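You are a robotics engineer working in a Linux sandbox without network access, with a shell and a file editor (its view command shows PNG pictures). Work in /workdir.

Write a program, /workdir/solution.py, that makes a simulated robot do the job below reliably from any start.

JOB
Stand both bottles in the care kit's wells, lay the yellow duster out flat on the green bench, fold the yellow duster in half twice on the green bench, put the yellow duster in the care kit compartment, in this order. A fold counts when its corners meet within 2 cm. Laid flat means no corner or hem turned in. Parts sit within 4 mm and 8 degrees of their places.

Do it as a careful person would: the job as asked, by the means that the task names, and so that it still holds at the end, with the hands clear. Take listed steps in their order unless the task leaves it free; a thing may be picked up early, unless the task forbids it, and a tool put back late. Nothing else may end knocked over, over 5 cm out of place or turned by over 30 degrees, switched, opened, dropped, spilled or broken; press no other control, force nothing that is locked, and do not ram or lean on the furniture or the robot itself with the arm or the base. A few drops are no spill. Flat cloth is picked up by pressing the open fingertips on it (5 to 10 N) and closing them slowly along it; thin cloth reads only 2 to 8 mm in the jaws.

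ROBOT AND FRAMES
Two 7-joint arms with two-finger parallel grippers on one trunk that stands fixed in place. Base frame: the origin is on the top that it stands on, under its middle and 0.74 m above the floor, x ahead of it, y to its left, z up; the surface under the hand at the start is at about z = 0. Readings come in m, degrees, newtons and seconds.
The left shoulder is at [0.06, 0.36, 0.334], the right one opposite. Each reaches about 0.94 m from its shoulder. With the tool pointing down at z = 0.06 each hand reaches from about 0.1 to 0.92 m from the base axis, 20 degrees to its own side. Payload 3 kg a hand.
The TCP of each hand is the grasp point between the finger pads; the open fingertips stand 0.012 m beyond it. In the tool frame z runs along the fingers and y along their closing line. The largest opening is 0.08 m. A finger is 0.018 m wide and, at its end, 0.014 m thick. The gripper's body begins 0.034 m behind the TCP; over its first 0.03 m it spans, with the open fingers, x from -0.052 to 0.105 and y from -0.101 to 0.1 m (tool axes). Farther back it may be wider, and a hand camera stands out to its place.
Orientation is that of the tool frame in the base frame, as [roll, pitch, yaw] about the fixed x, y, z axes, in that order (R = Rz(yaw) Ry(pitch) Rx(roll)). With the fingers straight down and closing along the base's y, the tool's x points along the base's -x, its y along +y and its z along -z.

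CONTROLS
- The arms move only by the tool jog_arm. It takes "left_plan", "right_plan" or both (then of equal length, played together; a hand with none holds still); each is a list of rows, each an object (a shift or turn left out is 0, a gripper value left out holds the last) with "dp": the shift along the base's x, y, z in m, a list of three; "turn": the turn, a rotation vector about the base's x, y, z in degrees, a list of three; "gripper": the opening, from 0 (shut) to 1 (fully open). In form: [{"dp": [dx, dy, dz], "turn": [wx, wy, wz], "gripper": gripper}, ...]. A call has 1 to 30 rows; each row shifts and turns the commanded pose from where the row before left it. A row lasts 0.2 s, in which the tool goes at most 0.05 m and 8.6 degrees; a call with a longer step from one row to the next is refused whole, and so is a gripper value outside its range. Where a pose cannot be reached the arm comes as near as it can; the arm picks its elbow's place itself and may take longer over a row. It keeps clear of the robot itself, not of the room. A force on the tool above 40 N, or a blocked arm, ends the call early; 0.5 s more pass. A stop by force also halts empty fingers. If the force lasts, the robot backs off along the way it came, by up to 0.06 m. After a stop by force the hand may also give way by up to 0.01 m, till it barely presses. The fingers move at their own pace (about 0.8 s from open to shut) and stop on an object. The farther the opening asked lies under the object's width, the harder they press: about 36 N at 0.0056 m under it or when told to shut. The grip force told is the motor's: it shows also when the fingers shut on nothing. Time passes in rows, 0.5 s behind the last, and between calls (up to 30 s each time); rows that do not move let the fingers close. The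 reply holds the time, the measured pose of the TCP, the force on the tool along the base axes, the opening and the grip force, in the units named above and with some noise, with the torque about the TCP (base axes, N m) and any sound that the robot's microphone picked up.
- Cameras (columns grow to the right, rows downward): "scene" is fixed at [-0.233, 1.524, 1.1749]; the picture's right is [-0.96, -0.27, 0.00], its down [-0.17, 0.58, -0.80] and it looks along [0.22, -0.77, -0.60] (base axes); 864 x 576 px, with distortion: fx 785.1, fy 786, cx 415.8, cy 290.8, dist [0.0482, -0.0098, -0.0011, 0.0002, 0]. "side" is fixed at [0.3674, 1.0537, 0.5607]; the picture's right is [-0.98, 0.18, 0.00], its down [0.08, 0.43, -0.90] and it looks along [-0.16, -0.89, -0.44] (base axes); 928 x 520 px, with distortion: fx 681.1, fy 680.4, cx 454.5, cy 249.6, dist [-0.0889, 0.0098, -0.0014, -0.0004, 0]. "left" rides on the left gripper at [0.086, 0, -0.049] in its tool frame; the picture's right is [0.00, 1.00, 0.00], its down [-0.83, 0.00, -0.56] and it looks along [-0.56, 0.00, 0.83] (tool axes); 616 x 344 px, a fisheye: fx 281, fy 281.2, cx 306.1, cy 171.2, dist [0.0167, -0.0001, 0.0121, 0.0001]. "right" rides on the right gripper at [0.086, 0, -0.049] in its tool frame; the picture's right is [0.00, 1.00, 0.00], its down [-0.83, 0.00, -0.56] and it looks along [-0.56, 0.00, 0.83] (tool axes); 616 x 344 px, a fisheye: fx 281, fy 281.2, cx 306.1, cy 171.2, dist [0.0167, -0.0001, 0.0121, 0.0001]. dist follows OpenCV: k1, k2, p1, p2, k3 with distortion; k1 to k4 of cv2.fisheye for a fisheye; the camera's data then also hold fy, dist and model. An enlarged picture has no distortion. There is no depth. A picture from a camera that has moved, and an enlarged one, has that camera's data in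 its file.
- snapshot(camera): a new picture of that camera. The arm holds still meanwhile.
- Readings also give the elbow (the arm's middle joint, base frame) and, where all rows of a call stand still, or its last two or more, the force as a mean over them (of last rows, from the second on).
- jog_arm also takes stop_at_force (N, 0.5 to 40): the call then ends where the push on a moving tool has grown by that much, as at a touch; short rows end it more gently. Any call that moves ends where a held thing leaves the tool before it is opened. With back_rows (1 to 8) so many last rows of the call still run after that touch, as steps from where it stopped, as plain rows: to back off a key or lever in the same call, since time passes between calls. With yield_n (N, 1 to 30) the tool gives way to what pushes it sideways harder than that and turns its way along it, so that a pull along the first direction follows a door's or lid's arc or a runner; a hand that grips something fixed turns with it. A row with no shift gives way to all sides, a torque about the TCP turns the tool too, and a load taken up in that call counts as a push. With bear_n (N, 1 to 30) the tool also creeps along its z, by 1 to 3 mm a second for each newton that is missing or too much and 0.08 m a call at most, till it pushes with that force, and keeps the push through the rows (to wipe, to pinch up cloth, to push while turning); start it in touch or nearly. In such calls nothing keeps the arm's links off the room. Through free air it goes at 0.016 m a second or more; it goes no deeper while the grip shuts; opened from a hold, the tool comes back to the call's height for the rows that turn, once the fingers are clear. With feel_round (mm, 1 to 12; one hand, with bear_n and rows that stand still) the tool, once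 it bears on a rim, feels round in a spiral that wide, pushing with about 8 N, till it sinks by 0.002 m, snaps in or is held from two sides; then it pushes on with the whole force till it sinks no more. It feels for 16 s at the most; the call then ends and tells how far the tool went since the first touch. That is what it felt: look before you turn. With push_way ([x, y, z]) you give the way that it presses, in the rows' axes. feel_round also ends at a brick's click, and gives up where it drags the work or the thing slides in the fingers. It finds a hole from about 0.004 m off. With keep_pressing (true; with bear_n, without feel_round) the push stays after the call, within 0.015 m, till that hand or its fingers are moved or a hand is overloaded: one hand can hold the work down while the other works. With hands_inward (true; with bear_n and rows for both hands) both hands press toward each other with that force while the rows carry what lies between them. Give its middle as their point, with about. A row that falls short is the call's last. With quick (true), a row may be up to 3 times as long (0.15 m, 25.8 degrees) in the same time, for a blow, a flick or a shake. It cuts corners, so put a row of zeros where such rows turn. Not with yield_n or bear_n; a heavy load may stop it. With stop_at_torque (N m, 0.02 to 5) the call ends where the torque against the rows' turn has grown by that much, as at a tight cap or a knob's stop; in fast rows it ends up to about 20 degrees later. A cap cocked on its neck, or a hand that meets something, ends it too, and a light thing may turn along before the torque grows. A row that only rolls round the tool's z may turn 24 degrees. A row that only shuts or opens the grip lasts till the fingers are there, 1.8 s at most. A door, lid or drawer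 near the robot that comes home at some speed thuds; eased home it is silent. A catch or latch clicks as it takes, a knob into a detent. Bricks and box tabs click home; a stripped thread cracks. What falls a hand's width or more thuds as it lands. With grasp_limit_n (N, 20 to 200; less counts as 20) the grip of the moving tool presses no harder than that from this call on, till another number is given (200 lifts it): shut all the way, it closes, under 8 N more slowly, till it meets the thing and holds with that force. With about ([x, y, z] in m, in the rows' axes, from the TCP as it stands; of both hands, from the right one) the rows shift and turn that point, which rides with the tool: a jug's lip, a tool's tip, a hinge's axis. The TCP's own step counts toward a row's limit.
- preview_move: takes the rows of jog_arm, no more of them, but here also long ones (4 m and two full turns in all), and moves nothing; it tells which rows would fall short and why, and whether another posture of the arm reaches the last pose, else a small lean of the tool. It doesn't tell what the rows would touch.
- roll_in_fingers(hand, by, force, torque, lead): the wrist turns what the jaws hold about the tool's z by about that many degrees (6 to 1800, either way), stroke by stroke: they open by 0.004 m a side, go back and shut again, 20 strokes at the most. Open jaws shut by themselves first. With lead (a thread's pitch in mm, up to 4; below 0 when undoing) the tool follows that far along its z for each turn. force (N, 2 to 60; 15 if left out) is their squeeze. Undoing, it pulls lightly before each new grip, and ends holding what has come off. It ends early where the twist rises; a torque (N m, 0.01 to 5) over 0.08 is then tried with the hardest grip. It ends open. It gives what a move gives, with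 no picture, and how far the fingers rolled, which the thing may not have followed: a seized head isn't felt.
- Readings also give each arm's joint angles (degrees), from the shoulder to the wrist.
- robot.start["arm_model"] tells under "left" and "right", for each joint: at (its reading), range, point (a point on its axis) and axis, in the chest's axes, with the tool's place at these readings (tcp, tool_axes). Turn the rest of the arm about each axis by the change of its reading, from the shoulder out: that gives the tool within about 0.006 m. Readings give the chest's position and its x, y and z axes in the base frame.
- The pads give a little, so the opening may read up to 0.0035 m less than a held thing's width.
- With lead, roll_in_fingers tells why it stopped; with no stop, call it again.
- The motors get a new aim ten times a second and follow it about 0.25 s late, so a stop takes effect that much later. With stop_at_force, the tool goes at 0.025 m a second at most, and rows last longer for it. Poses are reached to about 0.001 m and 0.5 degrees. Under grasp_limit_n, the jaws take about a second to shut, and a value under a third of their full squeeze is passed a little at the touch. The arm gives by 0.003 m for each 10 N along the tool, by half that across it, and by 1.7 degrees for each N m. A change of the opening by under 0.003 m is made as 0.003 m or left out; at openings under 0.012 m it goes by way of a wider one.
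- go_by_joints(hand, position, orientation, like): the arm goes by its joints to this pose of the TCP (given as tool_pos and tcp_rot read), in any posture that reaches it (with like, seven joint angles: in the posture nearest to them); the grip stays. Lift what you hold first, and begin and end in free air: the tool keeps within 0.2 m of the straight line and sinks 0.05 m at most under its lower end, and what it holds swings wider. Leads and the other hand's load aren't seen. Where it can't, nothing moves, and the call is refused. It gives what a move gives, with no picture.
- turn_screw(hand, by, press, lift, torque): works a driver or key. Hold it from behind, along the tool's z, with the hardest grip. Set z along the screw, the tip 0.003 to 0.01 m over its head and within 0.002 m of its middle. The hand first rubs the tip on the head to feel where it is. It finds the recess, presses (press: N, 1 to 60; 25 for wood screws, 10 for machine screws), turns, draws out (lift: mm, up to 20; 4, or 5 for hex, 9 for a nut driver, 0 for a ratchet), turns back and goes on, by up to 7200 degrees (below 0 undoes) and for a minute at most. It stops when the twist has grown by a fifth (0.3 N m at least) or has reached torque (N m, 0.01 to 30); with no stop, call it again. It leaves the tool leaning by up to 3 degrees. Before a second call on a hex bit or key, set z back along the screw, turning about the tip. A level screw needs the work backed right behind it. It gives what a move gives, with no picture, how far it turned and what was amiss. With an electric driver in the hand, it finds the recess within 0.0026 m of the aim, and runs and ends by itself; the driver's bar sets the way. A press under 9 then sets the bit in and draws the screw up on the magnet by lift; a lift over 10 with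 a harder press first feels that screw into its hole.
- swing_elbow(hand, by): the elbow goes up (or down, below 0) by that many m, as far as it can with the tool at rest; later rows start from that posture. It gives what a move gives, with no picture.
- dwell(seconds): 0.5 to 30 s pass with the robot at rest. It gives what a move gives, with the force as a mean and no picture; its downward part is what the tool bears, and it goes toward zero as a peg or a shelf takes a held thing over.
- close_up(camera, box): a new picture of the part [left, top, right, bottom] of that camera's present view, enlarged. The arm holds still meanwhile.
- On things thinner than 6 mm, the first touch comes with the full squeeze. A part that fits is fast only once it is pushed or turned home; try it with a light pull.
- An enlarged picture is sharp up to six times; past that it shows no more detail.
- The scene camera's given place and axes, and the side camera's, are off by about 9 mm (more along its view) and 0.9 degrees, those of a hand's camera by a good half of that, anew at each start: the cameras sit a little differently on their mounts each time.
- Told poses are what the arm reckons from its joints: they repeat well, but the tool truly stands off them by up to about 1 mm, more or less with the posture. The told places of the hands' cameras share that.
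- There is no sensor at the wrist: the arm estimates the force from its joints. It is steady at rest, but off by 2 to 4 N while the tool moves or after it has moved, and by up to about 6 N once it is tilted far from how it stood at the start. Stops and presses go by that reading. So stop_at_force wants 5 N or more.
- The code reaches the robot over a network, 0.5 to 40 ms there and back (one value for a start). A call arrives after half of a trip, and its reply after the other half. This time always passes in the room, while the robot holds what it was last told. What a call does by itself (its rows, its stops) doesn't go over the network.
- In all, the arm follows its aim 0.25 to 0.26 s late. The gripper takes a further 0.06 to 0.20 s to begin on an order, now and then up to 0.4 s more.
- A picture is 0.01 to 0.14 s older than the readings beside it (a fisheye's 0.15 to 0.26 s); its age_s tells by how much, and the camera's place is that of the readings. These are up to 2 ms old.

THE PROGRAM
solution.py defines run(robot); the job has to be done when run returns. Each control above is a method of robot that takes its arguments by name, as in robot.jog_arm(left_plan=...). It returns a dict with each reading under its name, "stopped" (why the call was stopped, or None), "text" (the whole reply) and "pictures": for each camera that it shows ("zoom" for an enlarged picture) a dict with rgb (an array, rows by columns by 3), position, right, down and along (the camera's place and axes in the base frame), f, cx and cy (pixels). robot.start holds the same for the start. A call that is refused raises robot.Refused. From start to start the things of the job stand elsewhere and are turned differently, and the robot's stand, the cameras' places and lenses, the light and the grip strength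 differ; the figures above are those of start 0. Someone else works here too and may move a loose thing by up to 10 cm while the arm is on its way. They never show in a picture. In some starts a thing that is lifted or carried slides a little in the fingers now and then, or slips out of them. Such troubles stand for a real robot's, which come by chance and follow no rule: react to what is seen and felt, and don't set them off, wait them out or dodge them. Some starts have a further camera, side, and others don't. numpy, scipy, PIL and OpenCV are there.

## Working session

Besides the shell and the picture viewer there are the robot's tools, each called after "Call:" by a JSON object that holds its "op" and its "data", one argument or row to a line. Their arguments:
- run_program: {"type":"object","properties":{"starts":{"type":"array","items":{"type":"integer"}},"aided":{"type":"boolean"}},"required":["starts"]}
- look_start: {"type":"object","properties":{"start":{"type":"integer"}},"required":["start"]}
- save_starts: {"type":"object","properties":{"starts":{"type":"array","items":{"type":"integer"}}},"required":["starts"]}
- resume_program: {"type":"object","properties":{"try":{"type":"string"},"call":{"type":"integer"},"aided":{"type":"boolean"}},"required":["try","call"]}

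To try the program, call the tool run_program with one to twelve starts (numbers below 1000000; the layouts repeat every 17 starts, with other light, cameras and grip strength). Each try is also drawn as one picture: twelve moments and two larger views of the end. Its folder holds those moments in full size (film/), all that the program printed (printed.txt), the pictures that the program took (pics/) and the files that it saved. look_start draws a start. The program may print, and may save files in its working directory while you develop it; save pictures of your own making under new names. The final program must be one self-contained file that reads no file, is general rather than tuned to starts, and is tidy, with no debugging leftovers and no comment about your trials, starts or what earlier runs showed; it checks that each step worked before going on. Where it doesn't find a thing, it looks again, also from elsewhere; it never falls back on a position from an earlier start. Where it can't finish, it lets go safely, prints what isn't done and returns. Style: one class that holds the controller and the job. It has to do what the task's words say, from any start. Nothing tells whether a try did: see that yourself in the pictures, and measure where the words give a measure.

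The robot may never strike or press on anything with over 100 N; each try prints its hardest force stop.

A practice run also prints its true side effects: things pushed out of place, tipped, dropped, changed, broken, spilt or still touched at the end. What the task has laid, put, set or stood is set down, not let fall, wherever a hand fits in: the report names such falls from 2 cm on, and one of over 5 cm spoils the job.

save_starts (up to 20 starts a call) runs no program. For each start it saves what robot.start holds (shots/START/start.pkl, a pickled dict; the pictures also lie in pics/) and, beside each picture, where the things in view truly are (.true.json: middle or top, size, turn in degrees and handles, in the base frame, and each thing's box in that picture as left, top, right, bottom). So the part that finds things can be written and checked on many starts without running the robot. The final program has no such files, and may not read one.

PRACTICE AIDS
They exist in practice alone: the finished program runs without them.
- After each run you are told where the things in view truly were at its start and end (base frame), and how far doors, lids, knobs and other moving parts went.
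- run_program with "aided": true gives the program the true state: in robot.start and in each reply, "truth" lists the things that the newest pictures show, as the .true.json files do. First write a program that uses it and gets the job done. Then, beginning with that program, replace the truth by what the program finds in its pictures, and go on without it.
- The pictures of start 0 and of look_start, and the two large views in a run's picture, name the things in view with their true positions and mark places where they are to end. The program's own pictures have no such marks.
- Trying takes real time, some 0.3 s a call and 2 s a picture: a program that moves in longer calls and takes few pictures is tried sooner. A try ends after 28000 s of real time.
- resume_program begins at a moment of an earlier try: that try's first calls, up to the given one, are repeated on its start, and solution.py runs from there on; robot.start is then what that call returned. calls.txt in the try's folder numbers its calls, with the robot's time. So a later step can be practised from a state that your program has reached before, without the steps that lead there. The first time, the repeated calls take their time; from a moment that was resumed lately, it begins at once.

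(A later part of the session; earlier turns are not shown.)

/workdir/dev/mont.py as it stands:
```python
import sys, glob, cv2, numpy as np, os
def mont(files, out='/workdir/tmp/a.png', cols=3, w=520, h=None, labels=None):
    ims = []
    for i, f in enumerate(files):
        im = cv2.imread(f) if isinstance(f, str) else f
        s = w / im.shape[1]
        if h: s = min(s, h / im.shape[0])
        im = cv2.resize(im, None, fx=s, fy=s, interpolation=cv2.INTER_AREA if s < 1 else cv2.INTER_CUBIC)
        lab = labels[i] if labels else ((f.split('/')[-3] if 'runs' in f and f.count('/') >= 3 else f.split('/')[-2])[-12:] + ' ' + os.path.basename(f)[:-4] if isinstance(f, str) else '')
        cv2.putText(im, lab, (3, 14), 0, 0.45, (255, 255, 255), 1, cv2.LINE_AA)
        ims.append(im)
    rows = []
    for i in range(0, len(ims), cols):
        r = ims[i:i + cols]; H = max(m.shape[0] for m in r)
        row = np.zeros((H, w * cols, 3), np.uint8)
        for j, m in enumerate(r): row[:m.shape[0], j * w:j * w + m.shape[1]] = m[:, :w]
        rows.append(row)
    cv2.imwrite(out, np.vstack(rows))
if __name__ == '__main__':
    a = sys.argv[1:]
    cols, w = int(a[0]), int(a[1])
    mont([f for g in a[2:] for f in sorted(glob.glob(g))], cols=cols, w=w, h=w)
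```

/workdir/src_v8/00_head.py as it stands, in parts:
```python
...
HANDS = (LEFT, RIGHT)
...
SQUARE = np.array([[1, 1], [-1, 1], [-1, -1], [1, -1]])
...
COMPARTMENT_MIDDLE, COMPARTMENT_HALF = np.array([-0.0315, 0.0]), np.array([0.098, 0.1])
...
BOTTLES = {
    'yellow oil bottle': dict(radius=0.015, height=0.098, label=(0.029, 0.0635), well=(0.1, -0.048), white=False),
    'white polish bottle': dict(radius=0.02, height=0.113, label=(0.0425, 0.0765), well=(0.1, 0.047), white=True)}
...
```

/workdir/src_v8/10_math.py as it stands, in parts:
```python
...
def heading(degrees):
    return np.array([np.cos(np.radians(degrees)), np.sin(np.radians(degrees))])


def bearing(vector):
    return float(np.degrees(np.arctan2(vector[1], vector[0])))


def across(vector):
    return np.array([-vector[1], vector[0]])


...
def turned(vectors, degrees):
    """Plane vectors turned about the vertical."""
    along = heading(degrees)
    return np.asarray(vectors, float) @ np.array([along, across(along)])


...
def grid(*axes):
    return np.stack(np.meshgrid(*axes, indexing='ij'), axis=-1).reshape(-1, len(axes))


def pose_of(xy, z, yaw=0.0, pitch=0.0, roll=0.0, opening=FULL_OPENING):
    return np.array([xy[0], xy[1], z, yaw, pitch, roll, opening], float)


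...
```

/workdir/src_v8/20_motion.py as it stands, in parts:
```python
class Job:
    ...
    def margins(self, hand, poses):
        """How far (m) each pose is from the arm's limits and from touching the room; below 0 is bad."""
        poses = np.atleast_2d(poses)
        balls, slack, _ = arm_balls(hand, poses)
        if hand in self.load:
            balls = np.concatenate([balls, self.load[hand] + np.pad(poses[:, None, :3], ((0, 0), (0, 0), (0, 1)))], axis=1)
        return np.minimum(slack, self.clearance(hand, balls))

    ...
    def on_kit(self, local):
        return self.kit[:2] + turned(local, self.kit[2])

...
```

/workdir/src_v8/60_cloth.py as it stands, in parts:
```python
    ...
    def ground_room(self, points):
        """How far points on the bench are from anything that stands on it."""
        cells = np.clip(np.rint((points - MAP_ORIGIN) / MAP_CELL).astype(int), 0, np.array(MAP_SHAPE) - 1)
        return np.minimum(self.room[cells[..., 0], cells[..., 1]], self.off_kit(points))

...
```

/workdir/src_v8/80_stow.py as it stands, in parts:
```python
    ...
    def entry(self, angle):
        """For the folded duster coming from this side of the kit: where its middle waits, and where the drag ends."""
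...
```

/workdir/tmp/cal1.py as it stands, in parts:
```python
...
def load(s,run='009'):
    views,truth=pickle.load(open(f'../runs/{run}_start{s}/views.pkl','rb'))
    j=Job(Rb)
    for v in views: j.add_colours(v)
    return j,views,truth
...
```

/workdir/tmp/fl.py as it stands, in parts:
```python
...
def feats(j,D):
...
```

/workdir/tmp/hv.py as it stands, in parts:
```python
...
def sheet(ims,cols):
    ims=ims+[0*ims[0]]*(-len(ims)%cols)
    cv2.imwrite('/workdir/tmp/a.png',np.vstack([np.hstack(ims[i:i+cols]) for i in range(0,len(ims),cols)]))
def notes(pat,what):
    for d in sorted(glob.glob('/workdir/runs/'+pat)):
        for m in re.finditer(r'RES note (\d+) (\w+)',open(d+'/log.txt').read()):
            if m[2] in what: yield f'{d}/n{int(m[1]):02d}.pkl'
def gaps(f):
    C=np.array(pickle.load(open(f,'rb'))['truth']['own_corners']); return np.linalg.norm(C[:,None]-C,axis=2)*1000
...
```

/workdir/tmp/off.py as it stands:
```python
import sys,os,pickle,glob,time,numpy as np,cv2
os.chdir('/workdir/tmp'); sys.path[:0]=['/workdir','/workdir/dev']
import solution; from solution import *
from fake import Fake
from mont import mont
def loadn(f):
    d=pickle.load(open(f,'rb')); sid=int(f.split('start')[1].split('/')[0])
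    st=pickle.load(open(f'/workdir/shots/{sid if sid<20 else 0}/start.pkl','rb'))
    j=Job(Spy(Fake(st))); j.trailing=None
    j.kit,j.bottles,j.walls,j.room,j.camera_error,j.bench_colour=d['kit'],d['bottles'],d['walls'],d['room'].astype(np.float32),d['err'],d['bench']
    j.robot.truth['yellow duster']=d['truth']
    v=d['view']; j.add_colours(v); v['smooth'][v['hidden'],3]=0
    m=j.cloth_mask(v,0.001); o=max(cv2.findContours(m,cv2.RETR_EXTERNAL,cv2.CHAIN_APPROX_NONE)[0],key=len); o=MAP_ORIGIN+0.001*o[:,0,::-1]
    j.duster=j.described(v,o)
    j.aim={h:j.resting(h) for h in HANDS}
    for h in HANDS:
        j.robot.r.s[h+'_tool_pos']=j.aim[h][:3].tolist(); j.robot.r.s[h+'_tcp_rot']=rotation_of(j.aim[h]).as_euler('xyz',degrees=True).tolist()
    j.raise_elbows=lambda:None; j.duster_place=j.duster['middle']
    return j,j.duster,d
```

```bash
cd /workdir/tmp && cat tr4.py; ls ../shots | tr '\n' ' '; ls *.pkl 2>/dev/null | head; python3 - <<'EOF'
import json
for s in (3,8,16):
    T=json.load(open(f'/workdir/shots/{s}/pics/000_scene.true.json'))
    T=T if isinstance(T,list) else T.get('things',T)
    print(s,[(t['name'],t.get('centre'),t.get('yaw')) for t in T if 'centre' in t][:12])
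EOF
```

```text
from off import *
for f in ('068_start8/n24',sorted(glob.glob('/workdir/runs/065_start3/n*.pkl'))[-1][14:-4]):
  j,d,D=loadn('/workdir/runs/'+f+'.pkl')
  m=j.strip_place(0.31)-[0.08,0]
  for closed in (unit([1,1.]),unit([1,-1.])):
    ways=j.lift_ways(m+0.115*closed,closed); out=[]
    for i,w in enumerate(ways):
        c,_,legs=j.plan_tracks([w],0.02); h=list(legs[0])[0]
        out.append((round(c,1),60+15*(i//2),i%2,h,round(w[0],1),np.round(1000*j.margins(h,[l[h] for l in legs])).astype(int).tolist(),[l[h][3:6].round().astype(int).tolist() for l in legs[4::2]]))
    for o in sorted(out)[:4]: print(f,*o)
0 1 10 11 12 13 14 15 16 17 18 19 2 3 4 5 6 7 8 9 corners0.pkl
corners1.pkl
hems0.pkl
hems1.pkl
kits.pkl
n01.pkl
n02.pkl
n03.pkl
n04.pkl
n05.pkl
3 [('wooden care kit', [0.281, -0.355, 0.015], -6.0), ('white polish bottle', [0.605, -0.42, 0.057], -164.0), ('yellow oil bottle', [0.355, -0.187, 0.049], -78.0), ('yellow duster', [0.335, 0.238, 0.024], None), ('hand brush', [0.67, -0.11, 0.039], -86.0), ('small enamel tin', [0.675, 0.3, 0.036], -120.0), ('wood stain tin', [0.66, 0.41, 0.059], -80.0)]
8 [('wooden care kit', [0.303, -0.425, 0.015], 30.0), ('white polish bottle', [0.646, -0.447, 0.057], -132.0), ('yellow oil bottle', [0.576, -0.248, 0.049], 68.0), ('yellow duster', [0.407, 0.247, 0.021], None), ('hand brush', [0.67, -0.11, 0.039], -86.0), ('small enamel tin', [0.675, 0.3, 0.036], -120.0)]
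16 [('wooden care kit', [0.282, -0.379, 0.015], 58.0), ('white polish bottle', [0.628, -0.385, 0.057], -96.0), ('yellow oil bottle', [0.525, -0.326, 0.049], -88.0), ('yellow duster', [0.341, 0.317, 0.021], None), ('hand brush', [0.67, -0.01, 0.039], -86.0), ('small enamel tin', [0.675, 0.4, 0.036], -120.0), ('wood stain tin', [0.66, 0.51, 0.059], -80.0)]
```

```bash
cd /workdir && python3 dev/mont.py 3 640 shots/3/pics/000_scene.png shots/8/pics/000_scene.png shots/16/pics/000_scene.png shots/3/pics/000_right.png shots/8/pics/000_right.png shots/16/pics/000_right.png
```

```text
(no output)
```

View /workdir/tmp/a.png

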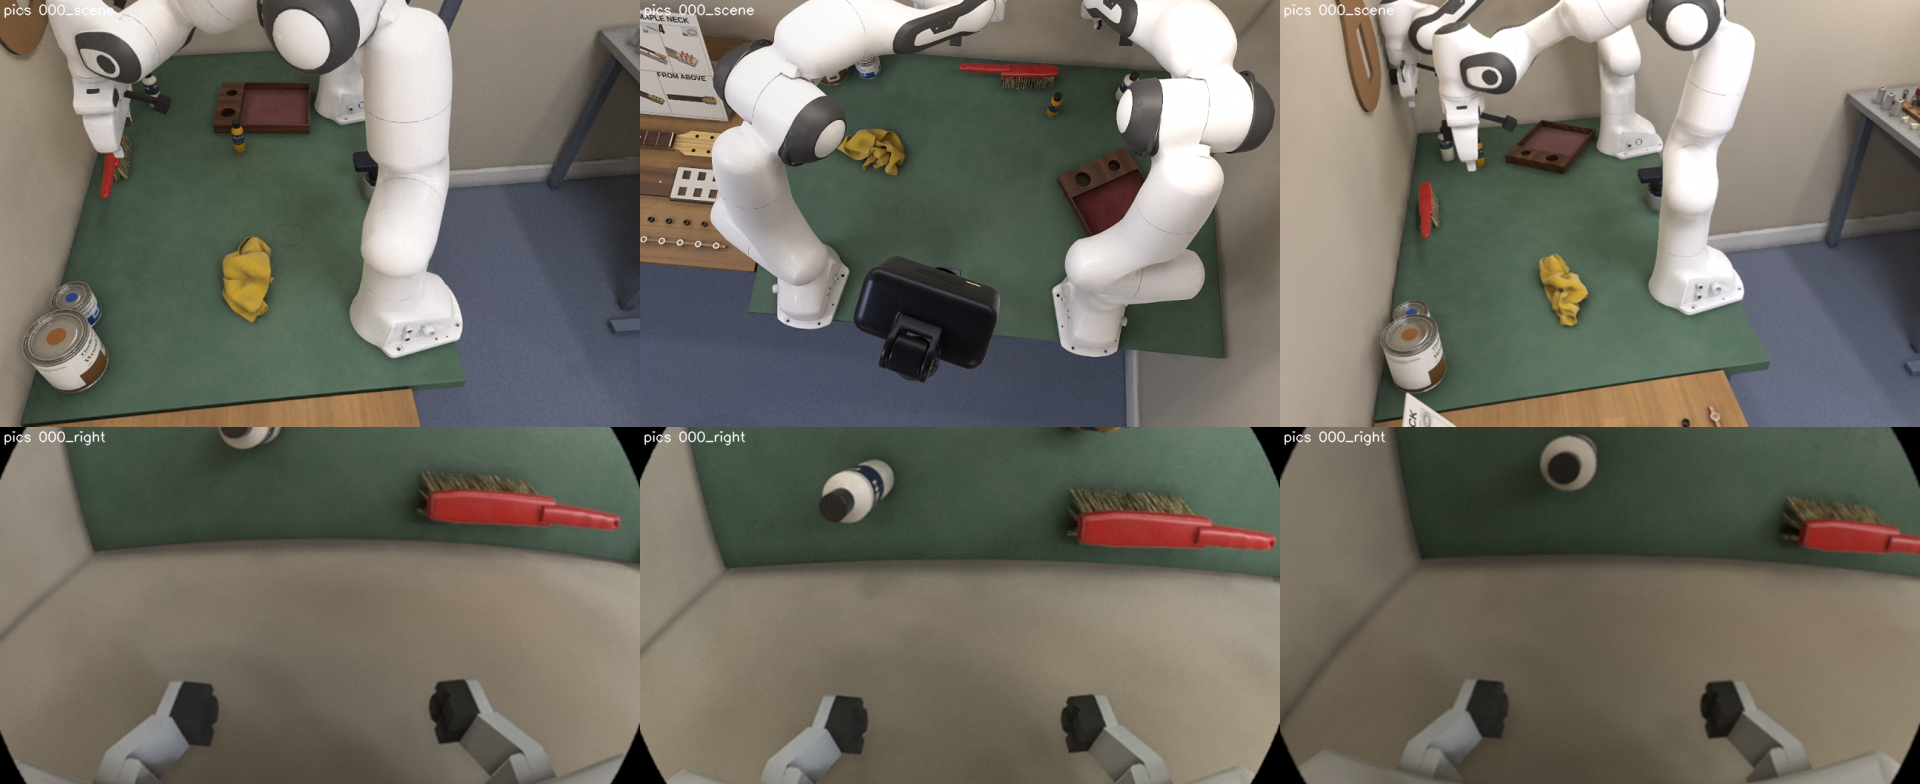

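```bash
cd /workdir/tmp && cat > tr5.py <<'EOF'
from hv import *
import sys
KITS={0:(0.361,-0.444,8),1:(0.456,-0.476,3),2:(0.326,-0.388,113),3:(0.281,-0.355,-6),4:(0.275,-0.436,83),5:(0.27,-0.375,-98),6:(0.294,-0.37,178),7:(0.307,-0.325,-65),8:(0.303,-0.425,30),9:(0.295,-0.39,-106),10:(0.299,-0.427,-75),11:(0.335,-0.44,150),12:(0.292,-0.364,-88),13:(0.302,-0.543,-167),14:(0.315,-0.371,115),15:(0.435,-0.181,-95),16:(0.282,-0.379,58)}
def bench(layout):
    fs=[f for f in sorted(glob.glob('/workdir/runs/0[67]*_start*/n01.pkl')) if int(f.split('start')[1].split('/')[0])%17==layout and not f.split('runs/')[1].startswith(('069','070','071','072','074','066','067'))]
    j,D,d=loadn(fs[-1]); return j,D,fs[-1]
if __name__=='__main__':
  for layout in (3,8,16):
    j,D,f=bench(layout); print('layout',layout,j.kit,j.walls,f)
    opts=grid(np.arange(-60,61,10.),np.arange(-30,31,15.))
    for a in range(45,316,15):
        fw=-heading(a+j.kit[2]); mid=j.on_kit(COMPARTMENT_MIDDLE); row=[]
        for hand in HANDS:
            best=None
            for flip in (-360,-180,0,180,360):
                yaw=bearing(fw)+flip
                if abs(yaw)>215: continue
                ms=[]
                for ahead,z in ((0.07,0.034),(0.03,0.06),(-0.04,0.07),(-0.11,0.07),(-0.17,0.06)):
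                    m=[]
                    for tw in (0,-30,30):
                        P=np.array([pose_of(mid+ahead*fw,z,yaw+tw,p,r,0.02) for p,r in opts]); m.append(j.margins(hand,P).max())
                    ms.append((m[0],max(m)))
                ms=np.array(ms)
                if best is None or ms[:,1].min()>best[:,1].min(): best=ms
            row.append(f"{hand[0]} {np.round(best[:,0]*1000).astype(int)} tw {np.round(best[:,1]*1000).astype(int)}")
        w,e=j.entry(a); rim=w+turned(SQUARE*0.079,bearing(fw)+45)
        b=min(abs((j.on_kit(B['well'])-mid)@across(fw))-B['radius'] if (j.on_kit(B['well'])-mid)@fw<0 else 1 for B in BOTTLES.values())
        print(a,*row,'wait',w,'room',round(j.ground_room(np.vstack([rim,(rim+np.roll(rim,1,0))/2])).min()*1000),'bottle',round(b*1000))
EOF
python3 tr5.py
```

```text
layout 3 [ 0.282 -0.355 -6.36 ] (np.float64(0.732), np.float64(-0.68)) /workdir/runs/073_start105/n01.pkl
45 l [11 30 12  5 28] tw [11 30 27 14 28] r [-4  9  2  9 28] tw [-2 11 12 18 28] wait [ 0.48 -0.16] room 32 bottle 40
60 l [ 4 22  6 17 39] tw [10 24 27 29 42] r [-8  9 11 25 46] tw [ 1  9 20 33 46] wait [ 0.4   -0.132] room 32 bottle 70
75 l [ 4 17  2 33 53] tw [ 8 23 16 33 53] r [  6   4   1 -19  12] tw [14  9  1 20 41] wait [ 0.332 -0.112] room 33 bottle 95
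90 l [-1  7  4 30 40] tw [ 7 11 18 32 54] r [11  7  3  9 32] tw [11  7  6 22 49] wait [ 0.266 -0.101] room 33 bottle 112
105 l [ 4 15 18 34 56] tw [ 6 15 36 34 56] r [ 9  9 -4 -1 15] tw [11  9  5 27 45] wait [ 0.201 -0.098] room 33 bottle 119
120 l [ 5 14 29 25 45] tw [ 8 24 41 30 45] r [-1  2  4  3 14] tw [15 15  5 25 37] wait [ 0.132 -0.103] room 0 bottle 1000
135 l [ 2 14 30 22 27] tw [14 33 40 29 32] r [-5  3 11  6  0] tw [ 5  9 15 25 21] wait [ 0.061 -0.124] room 0 bottle 1000
150 l [  0  21  32  17 -10] tw [15 33 34 25 15] r [ -4   8   9   9 -10] tw [-1  8 19 24 11] wait [ 0.035 -0.196] room 0 bottle 1000
165 l [  4  13  39   0 -31] tw [  4  14  39   6 -25] r [ -6   6  14  -2 -31] tw [ -6   6  17   8 -25] wait [ 0.015 -0.26 ] room 0 bottle 1000
180 l [  8  12  31 -10 -65] tw [ 11  12  31  -9 -58] r [  1   6  18  -8 -65] tw [  1  12  18  -8 -58] wait [ 0.007 -0.324] room 0 bottle 1000
195 l [-13   5  23 -14 -71] tw [  4  17  29 -11 -67] r [ -1   3  17 -11 -68] tw [ -1   7  17 -11 -64] wait [ 0.    -0.388] room 0 bottle 1000
210 l [  2   7  23  -9 -43] tw [  3  18  27  -3 -41] r [ -3  13  14  -3 -39] tw [  3  13  25   3 -33] wait [ 0.006 -0.455] room 0 bottle 1000
225 l [ 14  22  23 -12 -32] tw [ 14  22  23   4 -28] r [ -2   1   6   7 -13] tw [ 9 11 18 20  7] wait [ 0.016 -0.531] room 0 bottle 1000
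240 l [ -3   7  24   0 -32] tw [ 16  27  35   7 -26] r [-1  7 15  6  4] tw [13 13 15 20 24] wait [ 0.08  -0.567] room 0 bottle 1000
255 l [  9  11  15  -5 -35] tw [ 17  32  23   1 -26] r [ 8  7  9  4 12] tw [14 15  9 25 35] wait [ 0.146 -0.587] room 0 bottle 124
270 l [ 14  10   9  -1 -30] tw [ 14  29  18   3 -30] r [17 11  8 26 26] tw [17 11  8 26 42] wait [ 0.211 -0.598] room 0 bottle 116
285 l [ 18  11  14   2 -41] tw [ 18  34  15   2 -38] r [14 13  1 19 38] tw [15 13  9 26 49] wait [ 0.277 -0.602] room 0 bottle 100
300 l [ 18  20  14  -4 -42] tw [ 18  43  22   6 -37] r [10  9 -2  6 36] tw [15 11  4 25 38] wait [ 0.348 -0.597] room 0 bottle 75
315 l [ 14  30  11   4 -32] tw [ 25  40  26   6 -31] r [-4  4  5 18 28] tw [ 3 12 12 20 28] wait [ 0.433 -0.588] room 14 bottle 44
layout 8 [ 0.302 -0.424 30.3  ] (np.float64(0.73), np.float64(-0.678)) /workdir/runs/073_start110/n01.pkl
45 l [-34  -1  15   9  19] tw [-34  -1  15  18  22] r [14 20  4  5 28] tw [14 20 16 14 28] wait [ 0.345 -0.149] room 32 bottle 40
60 l [-40  -5   6  10  27] tw [-39  -4  15  14  33] r [16 19  4 13 41] tw [16 21 11 18 41] wait [ 0.265 -0.175] room 32 bottle 70
75 l [-39  -7   1   8  38] tw [-39  -5  16  28  44] r [17 20  4 17 41] tw [17 20 18 17 43] wait [ 0.198 -0.2  ] room 33 bottle 95
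90 l [-39  -5   4  21  12] tw [-39  -4  19  28  40] r [19 14  5  0 19] tw [19 17 16 16 35] wait [ 0.139 -0.23 ] room 0 bottle 112
105 l [-34  -1  11  23  -4] tw [-34  -1  18  23   3] r [14 22 32 21 -5] tw [17 24 32 21  3] wait [ 0.084 -0.267] room 0 bottle 119
120 l [-22   1  19  20 -30] tw [-22   1  22  20 -27] r [  1  17  29  21 -29] tw [ 16  25  34  21 -27] wait [ 0.032 -0.312] room 0 bottle 1000
135 l [-18   3  12  12 -39] tw [-18   3  18  12 -32] r [  4  20  29  21 -31] tw [ 13  21  34  21 -31] wait [-0.013 -0.371] room 0 bottle 1000
150 l [-13   1   6   1 -30] tw [ -9   1   6   1 -30] r [  6  19  31  21 -12] tw [ 6 20 32 21 -5] wait [ 0.01  -0.444] room 0 bottle 1000
165 l [ -7   6   5  -8 -37] tw [ -7   6   9  -8 -37] r [ 5 19 31 19 11] tw [ 5 20 35 27 12] wait [ 0.031 -0.508] room 0 bottle 1000
180 l [-12  -5   1 -18 -48] tw [  3   0   1 -18 -47] r [ 6 20 27 19 15] tw [ 6 20 40 31 23] wait [ 0.064 -0.564] room 0 bottle 1000
195 l [-18 -16  -7 -36 -68] tw [ -5  12   0 -35 -66] r [ 4 20 23 19 17] tw [ 4 20 40 29 18] wait [ 0.097 -0.619] room 0 bottle 1000
210 l [  2  -2  -5 -40 -87] tw [  2   9  -4 -40 -87] r [-2 18 19 22  6] tw [ 1 19 27 23 21] wait [ 0.141 -0.669] room 0 bottle 1000
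225 l [   1   12   -8  -56 -111] tw [   6   12   -4  -55 -110] r [-1 16 29 25 15] tw [ 4 16 34 25 22] wait [ 0.194 -0.725] room 0 bottle 1000
240 l [  -2    2   -9  -65 -123] tw [   9   12   -9  -64 -123] r [ 4 22 29 26 18] tw [ 4 22 31 30 30] wait [ 0.267 -0.715] room 0 bottle 1000
255 l [  -2    0  -12  -67 -127] tw [  13   18   -8  -67 -127] r [-4  6 28 26 28] tw [ 1 15 30 31 28] wait [ 0.332 -0.692] room 0 bottle 124
270 l [   6    1   -9  -64 -123] tw [  12   16   -9  -64 -123] r [-2 18 21 30 42] tw [ 4 21 30 32 42] wait [ 0.391 -0.662] room 0 bottle 117
285 l [  16    9   -8  -56 -110] tw [  16   17   -4  -54 -109] r [ 1 22 26 26 38] tw [ 4 22 28 32 38] wait [ 0.446 -0.625] room 0 bottle 100
300 l [ -1  11  -3 -40 -86] tw [  3  17  -3 -40 -86] r [ 0 29 20 25 39] tw [ 4 29 32 26 39] wait [ 0.501 -0.579] room 12 bottle 75
315 l [ -6  11   2 -24 -59] tw [  1  12   2 -22 -58] r [ 4 30 27 22 28] tw [ 4 30 31 25 29] wait [ 0.563 -0.522] room 32 bottle 44
layout 16 [ 0.281 -0.38  58.3  ] (np.float64(0.734), np.float64(-0.5780000000000001)) /workdir/runs/073_start101/n01.pkl
45 l [-18  12  14  -6  16] tw [-17  13  14   3  16] r [-2 18  3 -9 20] tw [14 18  3  4 22] wait [ 0.19  -0.117] room 0 bottle 40
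60 l [-19   7   6 -16  16] tw [-18  14   6   3  16] r [ 8 19  4 -6 13] tw [14 20  5 -6 13] wait [ 0.131 -0.178] room 0 bottle 70
75 l [-19   4  -2 -12 -16] tw [-17  12  14   8  12] r [ 15  20   4 -18 -20] tw [ 15  20   8 -13   7] wait [ 0.084 -0.231] room 0 bottle 95
90 l [-13   9  -6   3 -32] tw [-13   9  11  13 -25] r [ 19  16  22   6 -32] tw [ 19  26  22   6 -25] wait [ 0.046 -0.286] room 0 bottle 112
105 l [ -9   7  -1 -16 -50] tw [ -9   8   8  -1 -50] r [ 14  16  22   6 -50] tw [ 17  24  26   6 -50] wait [ 0.014 -0.344] room 0 bottle 119
120 l [  0  -2   6   1 -52] tw [  0   4  16   1 -47] r [  3  14  29   8 -45] tw [ 16  21  29  11 -41] wait [-0.011 -0.408] room 0 bottle 1000
135 l [-10   1  13   3 -40] tw [ -4   1  13   3 -27] r [  3  18  29  18 -13] tw [ 13  20  34  21 -13] wait [-0.022 -0.481] room 0 bottle 1000
150 l [-18  -1  16  -6 -46] tw [-13   9  22  -6 -33] r [ 1 17 31 19 -6] tw [ 5 18 32 19 -5] wait [ 0.033 -0.535] room 0 bottle 1000
165 l [ -5   3   6 -18 -50] tw [ -1   3   6 -16 -44] r [-5 19 27 19 -8] tw [ 3 19 32 19 -5] wait [ 0.081 -0.581] room 0 bottle 1000
180 l [  3   5   5 -18 -58] tw [  3   5   7 -18 -56] r [ -7  16  22  19 -12] tw [-1 17 32 19 -6] wait [ 0.136 -0.615] room 0 bottle 1000
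195 l [-11 -15   7 -24 -75] tw [  3   9  10 -24 -74] r [ -7   9  18  14 -14] tw [-6 15 27 18 -8] wait [ 0.191 -0.649] room 0 bottle 1000
210 l [  0  -7  12 -34 -89] tw [  0   9  12 -33 -88] r [-13  10  13  13 -20] tw [ -6  16  27  20 -12] wait [ 0.254 -0.672] room 0 bottle 1000
225 l [  2  14   7 -34 -94] tw [  2  14  10 -34 -94] r [-18   8  21  16  -9] tw [-11   8  27  19  -6] wait [ 0.327 -0.696] room 0 bottle 1000
240 l [ -4  11  10 -36 -92] tw [  3  11  11 -34 -91] r [ 3 11 27 25 -4] tw [ 3 13 31 25 -4] wait [ 0.387 -0.654] room 0 bottle 1000
255 l [ -7   3   6 -31 -79] tw [ -2  11  10 -28 -79] r [-1  7 28 26 12] tw [-1 18 30 28 12] wait [ 0.433 -0.602] room 0 bottle 124
270 l [ -2  -2   4 -18 -58] tw [  7  18   8 -17 -57] r [-2 16 21 27 29] tw [-2 16 27 32 41] wait [ 0.471 -0.549] room 0 bottle 116
285 l [  3   2   8 -14 -31] tw [  3  15   8  -2 -31] r [-2 20 13 28 41] tw [-2 21 25 30 42] wait [ 0.503 -0.49 ] room 0 bottle 100
300 l [  3  14  -1 -11  -8] tw [ 3 19  5  1 -5] r [-2 22 16 27 42] tw [-2 22 30 33 45] wait [ 0.529 -0.424] room 32 bottle 75
315 l [ 2 12 -5 -6  5] tw [ 3 12  7 -6  5] r [-2 22 27 21 28] tw [-2 24 31 25 29] wait [ 0.557 -0.344] room 32 bottle 44
```

```bash
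cd /workdir/tmp && cat > fl2.py <<'EOF'
from fl import *
for f in sorted(glob.glob('/workdir/runs/073_start*/n*.pkl')+glob.glob('/workdir/runs/068_start*/n*.pkl')+glob.glob('/workdir/runs/065_start*/n*.pkl')):
    T=pickle.load(open(f,'rb'))['truth']
    if T['lies_open']<0.95: continue
    j,D,_=loadn(f); F=feats(j,D); q=D['quad']; C=np.array(T['own_corners'])
    if F['miss']<10: print(f[14:-4],T['lies_open'],'top',T['top_z'],'sides',np.round(1000*np.sort(np.linalg.norm(q-np.roll(q,1,0),axis=1))),'true',np.round(1000*np.sort(np.linalg.norm(C-np.roll(C,1,0),axis=1))),'z',np.round(C[:,2].max()*1000),' '.join(f'{k} {v:.1f}' for k,v in F.items() if k!='fill'))
EOF
python3 fl2.py
```

```text
065_start0/n07 0.97 top 0.016 sides [297. 305. 311. 313.] true [296. 298. 299. 317.] z 8.0 side 16.7 diag 20.0 dent 9.2 out 9.4 shade 21.7 miss 3.8
065_start0/n12 0.97 top 0.014 sides [303. 309. 314. 315.] true [288. 309. 313. 315.] z 12.0 side 12.5 diag 6.6 dent 6.2 out 4.2 shade 13.1 miss 6.7
065_start15/n11 0.95 top 0.012 sides [300. 305. 309. 312.] true [292. 305. 311. 315.] z 10.0 side 12.1 diag 29.2 dent 9.3 out 6.0 shade 27.9 miss 3.3
065_start15/n12 0.96 top 0.012 sides [301. 311. 313. 316.] true [297. 312. 312. 317.] z 6.0 side 15.7 diag 20.2 dent 10.4 out 7.4 shade 58.4 miss 3.9
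065_start2/n18 0.97 top 0.019 sides [297. 308. 314. 318.] true [288. 304. 305. 317.] z 19.0 side 21.0 diag 21.0 dent 12.6 out 6.8 shade 80.1 miss 8.8
065_start2/n20 0.95 top 0.019 sides [303. 303. 315. 316.] true [288. 301. 308. 315.] z 19.0 side 12.7 diag 5.6 dent 24.4 out 12.6 shade 56.8 miss 9.1
065_start3/n24 0.96 top 0.016 sides [300. 313. 316. 317.] true [297. 298. 312. 314.] z 7.0 side 16.7 diag 15.1 dent 9.8 out 2.8 shade 11.6 miss 6.5
065_start3/n25 0.96 top 0.016 sides [300. 310. 315. 317.] true [297. 298. 309. 316.] z 1.0 side 16.4 diag 14.3 dent 8.2 out 3.0 shade 7.7 miss 6.2
065_start3/n27 1.0 top 0.011 sides [315. 317. 318. 318.] true [308. 313. 316. 316.] z 11.0 side 3.4 diag 5.5 dent 3.0 out 1.4 shade 6.2 miss 4.3
065_start4/n10 1.0 top 0.012 sides [310. 312. 313. 315.] true [306. 310. 314. 317.] z 4.0 side 4.3 diag 5.6 dent 4.3 out 2.5 shade 9.0 miss 6.7
065_start5/n14 1.0 top 0.01 sides [315. 317. 318. 319.] true [307. 309. 316. 316.] z 10.0 side 4.2 diag 1.3 dent 4.4 out 1.4 shade 5.3 miss 7.0
065_start6/n08 0.99 top 0.006 sides [314. 314. 314. 315.] true [309. 313. 313. 318.] z 4.0 side 1.2 diag 10.6 dent 4.4 out 2.5 shade 4.3 miss 3.2
065_start7/n06 0.98 top 0.015 sides [294. 310. 313. 314.] true [292. 302. 308. 310.] z 1.0 side 20.1 diag 0.8 dent 6.4 out 9.5 shade 27.6 miss 9.4
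065_start7/n07 0.98 top 0.013 sides [301. 308. 309. 315.] true [290. 308. 309. 313.] z 1.0 side 14.0 diag 2.0 dent 6.4 out 12.6 shade 27.2 miss 9.6
065_start7/n09 0.99 top 0.012 sides [314. 315. 316. 317.] true [307. 310. 316. 317.] z 3.0 side 2.6 diag 0.3 dent 8.2 out 3.0 shade 12.7 miss 6.7
068_start0/n14 0.95 top 0.015 sides [298. 302. 303. 313.] true [283. 301. 313. 314.] z 8.0 side 15.7 diag 9.6 dent 5.0 out 14.8 shade 9.0 miss 1.5
068_start0/n15 0.95 top 0.015 sides [298. 300. 302. 314.] true [283. 302. 313. 314.] z 8.0 side 15.9 diag 8.1 dent 4.5 out 15.8 shade 8.5 miss 1.7
068_start0/n16 0.96 top 0.015 sides [300. 303. 306. 316.] true [284. 302. 315. 316.] z 8.0 side 15.6 diag 3.1 dent 5.6 out 14.5 shade 10.7 miss 2.9
068_start0/n18 0.97 top 0.016 sides [301. 311. 314. 315.] true [286. 311. 313. 315.] z 8.0 side 13.9 diag 20.0 dent 10.4 out 3.7 shade 30.1 miss 2.6
068_start1/n05 1.0 top 0.006 sides [314. 314. 315. 316.] true [310. 312. 315. 316.] z 1.0 side 2.3 diag 2.0 dent 3.4 out 3.2 shade 5.0 miss 5.6
068_start1/n09 0.95 top 0.016 sides [290. 310. 313. 317.] true [274. 312. 314. 314.] z 1.0 side 26.9 diag 19.9 dent 3.4 out 7.1 shade 7.5 miss 2.8
068_start10/n12 1.0 top 0.011 sides [311. 314. 315. 318.] true [304. 308. 309. 316.] z 10.0 side 6.7 diag 6.4 dent 6.8 out 3.7 shade 15.6 miss 9.6
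068_start10/n13 1.0 top 0.01 sides [311. 313. 314. 316.] true [308. 310. 312. 316.] z 7.0 side 4.8 diag 7.6 dent 7.1 out 3.6 shade 14.1 miss 5.1
068_start11/n17 0.96 top 0.007 sides [298. 300. 312. 317.] true [280. 283. 309. 314.] z 6.0 side 18.9 diag 1.8 dent 3.2 out 2.6 shade 6.1 miss 4.3
068_start11/n18 0.96 top 0.006 sides [298. 300. 312. 315.] true [281. 283. 308. 313.] z 6.0 side 17.3 diag 0.0 dent 2.5 out 2.8 shade 5.9 miss 3.6
068_start15/n18 0.98 top 0.01 sides [311. 312. 314. 315.] true [306. 307. 310. 315.] z 6.0 side 4.6 diag 8.2 dent 4.2 out 4.6 shade 6.2 miss 5.7
068_start2/n11 0.96 top 0.006 sides [298. 300. 315. 316.] true [278. 283. 313. 313.] z 1.0 side 18.2 diag 1.9 dent 2.9 out 3.9 shade 3.4 miss 3.9
068_start2/n12 0.95 top 0.005 sides [299. 300. 315. 316.] true [282. 284. 313. 314.] z 1.0 side 17.3 diag 1.0 dent 2.3 out 2.8 shade 3.7 miss 3.5
068_start2/n13 0.95 top 0.005 sides [300. 302. 315. 316.] true [283. 285. 313. 314.] z 1.0 side 15.6 diag 1.2 dent 2.1 out 2.9 shade 3.3 miss 3.3
068_start2/n17 0.96 top 0.008 sides [298. 300. 314. 317.] true [277. 299. 300. 316.] z 1.0 side 18.8 diag 4.0 dent 3.3 out 3.0 shade 6.4 miss 3.4
068_start2/n18 0.96 top 0.005 sides [297. 301. 316. 316.] true [282. 300. 300. 318.] z 1.0 side 19.0 diag 1.7 dent 2.2 out 3.2 shade 3.9 miss 2.4
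068_start2/n19 0.97 top 0.005 sides [299. 302. 315. 316.] true [283. 299. 301. 318.] z 1.0 side 17.1 diag 0.2 dent 2.0 out 3.4 shade 3.4 miss 2.4
068_start3/n05 1.0 top 0.008 sides [309. 311. 314. 317.] true [308. 310. 312. 317.] z 8.0 side 8.4 diag 2.5 dent 3.0 out 3.1 shade 8.5 miss 1.9
068_start3/n06 1.0 top 0.008 sides [311. 312. 313. 317.] true [310. 310. 313. 317.] z 8.0 side 6.0 diag 0.7 dent 2.3 out 3.6 shade 6.2 miss 2.4
068_start3/n13 0.95 top 0.018 sides [298. 300. 301. 316.] true [287. 291. 313. 315.] z 1.0 side 17.9 diag 10.8 dent 8.8 out 8.8 shade 54.2 miss 3.2
068_start3/n18 0.95 top 0.019 sides [284. 300. 315. 316.] true [253. 309. 316. 317.] z 1.0 side 32.0 diag 22.2 dent 7.5 out 7.6 shade 23.6 miss 3.4
068_start4/n12 1.0 top 0.011 sides [311. 313. 316. 316.] true [308. 312. 315. 316.] z 1.0 side 4.9 diag 4.4 dent 2.7 out 2.9 shade 5.9 miss 4.3
068_start7/n06 0.98 top 0.015 sides [299. 306. 311. 315.] true [283. 285. 308. 317.] z 8.0 side 15.7 diag 5.4 dent 6.1 out 5.8 shade 19.4 miss 8.5
068_start8/n18 0.96 top 0.015 sides [298. 310. 312. 312.] true [292. 308. 312. 313.] z 6.0 side 14.0 diag 16.8 dent 7.7 out 4.3 shade 17.7 miss 3.4
068_start8/n19 0.98 top 0.006 sides [313. 314. 314. 315.] true [308. 311. 312. 315.] z 6.0 side 2.4 diag 4.1 dent 3.1 out 3.0 shade 5.6 miss 3.6
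068_start9/n09 0.95 top 0.012 sides [298. 308. 312. 314.] true [283. 303. 312. 318.] z 7.0 side 16.4 diag 6.8 dent 7.6 out 7.6 shade 10.9 miss 3.4
068_start9/n10 0.95 top 0.012 sides [297. 306. 312. 314.] true [282. 302. 312. 318.] z 7.0 side 16.3 diag 4.7 dent 7.5 out 7.7 shade 10.5 miss 4.0
073_start100/n09 1.0 top 0.007 sides [310. 313. 313. 317.] true [311. 313. 315. 315.] z 3.0 side 6.8 diag 3.6 dent 3.1 out 2.6 shade 5.4 miss 3.3
073_start100/n10 1.0 top 0.007 sides [311. 313. 314. 314.] true [309. 310. 313. 315.] z 3.0 side 2.7 diag 2.5 dent 3.0 out 3.7 shade 4.0 miss 4.1
073_start100/n11 1.0 top 0.007 sides [311. 312. 313. 313.] true [309. 310. 313. 315.] z 3.0 side 1.9 diag 2.7 dent 2.9 out 3.6 shade 4.2 miss 3.9
073_start100/n12 0.95 top 0.016 sides [286. 311. 312. 314.] true [276. 312. 313. 316.] z 3.0 side 27.3 diag 3.3 dent 8.5 out 6.4 shade 34.4 miss 5.3
073_start100/n13 0.95 top 0.016 sides [286. 311. 312. 313.] true [276. 312. 313. 316.] z 3.0 side 26.7 diag 2.2 dent 8.5 out 6.6 shade 29.6 miss 5.3
073_start100/n14 1.0 top 0.006 sides [312. 315. 315. 315.] true [309. 311. 316. 318.] z 3.0 side 3.6 diag 1.1 dent 3.2 out 2.0 shade 4.3 miss 4.1
073_start101/n10 0.95 top 0.016 sides [292. 298. 309. 317.] true [291. 306. 310. 313.] z 7.0 side 24.7 diag 19.5 dent 12.6 out 9.8 shade 60.1 miss 3.4
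073_start101/n12 0.96 top 0.012 sides [299. 305. 314. 316.] true [299. 302. 311. 313.] z 7.0 side 17.0 diag 16.6 dent 6.8 out 5.1 shade 18.2 miss 3.4
073_start102/n13 0.97 top 0.011 sides [303. 305. 315. 316.] true [304. 308. 314. 316.] z 5.0 side 12.9 diag 14.8 dent 3.5 out 4.3 shade 10.1 miss 1.9
073_start104/n08 0.95 top 0.019 sides [282. 296. 315. 315.] true [267. 309. 309. 310.] z 10.0 side 33.8 diag 32.8 dent 6.9 out 14.5 shade 20.1 miss 8.2
073_start104/n10 1.0 top 0.009 sides [310. 312. 313. 317.] true [308. 308. 311. 311.] z 9.0 side 6.7 diag 4.9 dent 4.2 out 3.9 shade 7.3 miss 6.5
073_start105/n09 1.0 top 0.006 sides [311. 315. 316. 318.] true [305. 314. 315. 316.] z 1.0 side 6.6 diag 2.8 dent 2.9 out 2.0 shade 7.4 miss 4.2
073_start106/n05 0.97 top 0.016 sides [304. 311. 313. 315.] true [292. 307. 315. 316.] z 13.0 side 11.7 diag 7.9 dent 9.4 out 4.9 shade 9.1 miss 8.0
073_start106/n06 0.98 top 0.016 sides [300. 310. 315. 316.] true [298. 310. 316. 316.] z 1.0 side 16.1 diag 8.8 dent 7.7 out 9.9 shade 8.9 miss 3.0
073_start106/n22 1.0 top 0.006 sides [309. 312. 314. 316.] true [309. 312. 315. 316.] z 1.0 side 7.0 diag 2.0 dent 2.3 out 3.2 shade 6.6 miss 2.8
073_start107/n09 0.95 top 0.018 sides [289. 303. 311. 314.] true [285. 304. 311. 313.] z 18.0 side 24.9 diag 24.7 dent 3.8 out 11.3 shade 26.5 miss 3.2
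073_start107/n10 1.0 top 0.018 sides [312. 314. 315. 316.] true [308. 310. 313. 315.] z 18.0 side 3.4 diag 3.5 dent 3.4 out 3.8 shade 6.6 miss 4.6
073_start108/n08 0.96 top 0.015 sides [306. 306. 311. 315.] true [299. 311. 317. 317.] z 2.0 side 8.8 diag 3.6 dent 17.0 out 5.0 shade 48.8 miss 5.5
073_start108/n09 0.96 top 0.013 sides [301. 308. 312. 315.] true [301. 310. 312. 314.] z 3.0 side 14.3 diag 4.9 dent 6.3 out 3.7 shade 20.8 miss 4.0
073_start109/n15 0.96 top 0.016 sides [286. 289. 312. 316.] true [285. 292. 309. 312.] z 6.0 side 29.3 diag 31.9 dent 3.8 out 18.6 shade 25.1 miss 5.7
073_start109/n16 0.98 top 0.016 sides [302. 306. 315. 316.] true [293. 303. 312. 313.] z 9.0 side 14.0 diag 6.0 dent 13.4 out 5.6 shade 58.4 miss 7.6
073_start109/n17 0.97 top 0.012 sides [304. 306. 310. 311.] true [291. 306. 308. 310.] z 9.0 side 7.5 diag 7.6 dent 6.8 out 5.6 shade 19.7 miss 7.6
073_start109/n18 0.97 top 0.012 sides [304. 306. 310. 311.] true [291. 306. 308. 310.] z 9.0 side 7.2 diag 6.8 dent 6.9 out 5.3 shade 19.4 miss 8.1
073_start109/n19 0.98 top 0.01 sides [305. 307. 310. 312.] true [302. 306. 310. 312.] z 6.0 side 6.9 diag 5.2 dent 2.3 out 5.1 shade 13.4 miss 3.2
073_start110/n07 0.95 top 0.016 sides [299. 306. 306. 316.] true [285. 296. 312. 314.] z 1.0 side 16.9 diag 6.5 dent 16.4 out 6.5 shade 44.8 miss 6.3
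073_start110/n11 1.0 top 0.006 sides [314. 316. 316. 317.] true [313. 314. 315. 317.] z 2.0 side 3.1 diag 1.7 dent 2.3 out 2.4 shade 4.0 miss 3.7
073_start110/n27 0.99 top 0.011 sides [306. 311. 315. 318.] true [302. 309. 314. 318.] z 4.0 side 12.2 diag 0.7 dent 8.8 out 2.0 shade 16.6 miss 3.5
```

```bash
cd /workdir/tmp && cat > v1.py <<'EOF'
from hv import *
ims=[]
for s in (104,106,109):
    for f in notes(f'073_start{s}',['drag']):
        n=int(f[-6:-4])
        for k in (n,n+1):
            g=f[:-6]+f'{k:02d}.pkl'; im=cv2.imread(g[:-3]+'jpg'); cv2.putText(im,f'gap {gaps(g).max():.0f}',(5,25),0,0.8,(255,255,255),2); ims.append(im)
sheet([ims[i] for i in (0,2,4,1,3,5)],3)
EOF
python3 v1.py; grep -h "RES entry\|RES overhang\|RES note.*\(drag\|slide\)\|RES pinch" ../runs/073_start104/log.txt ../runs/073_start106/log.txt ../runs/073_start109/log.txt | grep -A1 -B3 "note.*drag" | cut -c1-170
```

```text
RES entry 3.3 [ 0.26  -0.417]
RES note 16 slide 7 0.283 0.26 call 266 rt 1445
RES overhang 0.13 0.227
RES note 18 drag 1.2 0.285 0.27 call 276 rt 1492
RES pinch 0 {'right': (0.004, 11.3, array([ 0.516, -0.445, -8.516, 10.   ,  0.078]))}
--
RES entry 9.8 [ 0.201 -0.469]
RES note 28 slide 7 0.276 0.26 call 446 rt 2510
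RES overhang 0.146 0.254
RES note 30 drag 7.1 0.281 0.27 call 455 rt 2556
RES pinch 0 {'right': (0.0053, 10.6, array([ 0.427, -0.497, -7.308, 10.   ,  0.078]))}
--
RES entry 8.1 [ 0.262 -0.373]
RES note 25 slide 7 0.268 0.25 call 452 rt 2662
RES overhang 0.119 0.201
RES note 27 drag 7.8 0.269 0.25 call 460 rt 2707
RES pinch 0 {'right': (0.0043, 13.5, array([ 0.364, -0.1  , 70.004, 10.   ,  0.078]))}
```

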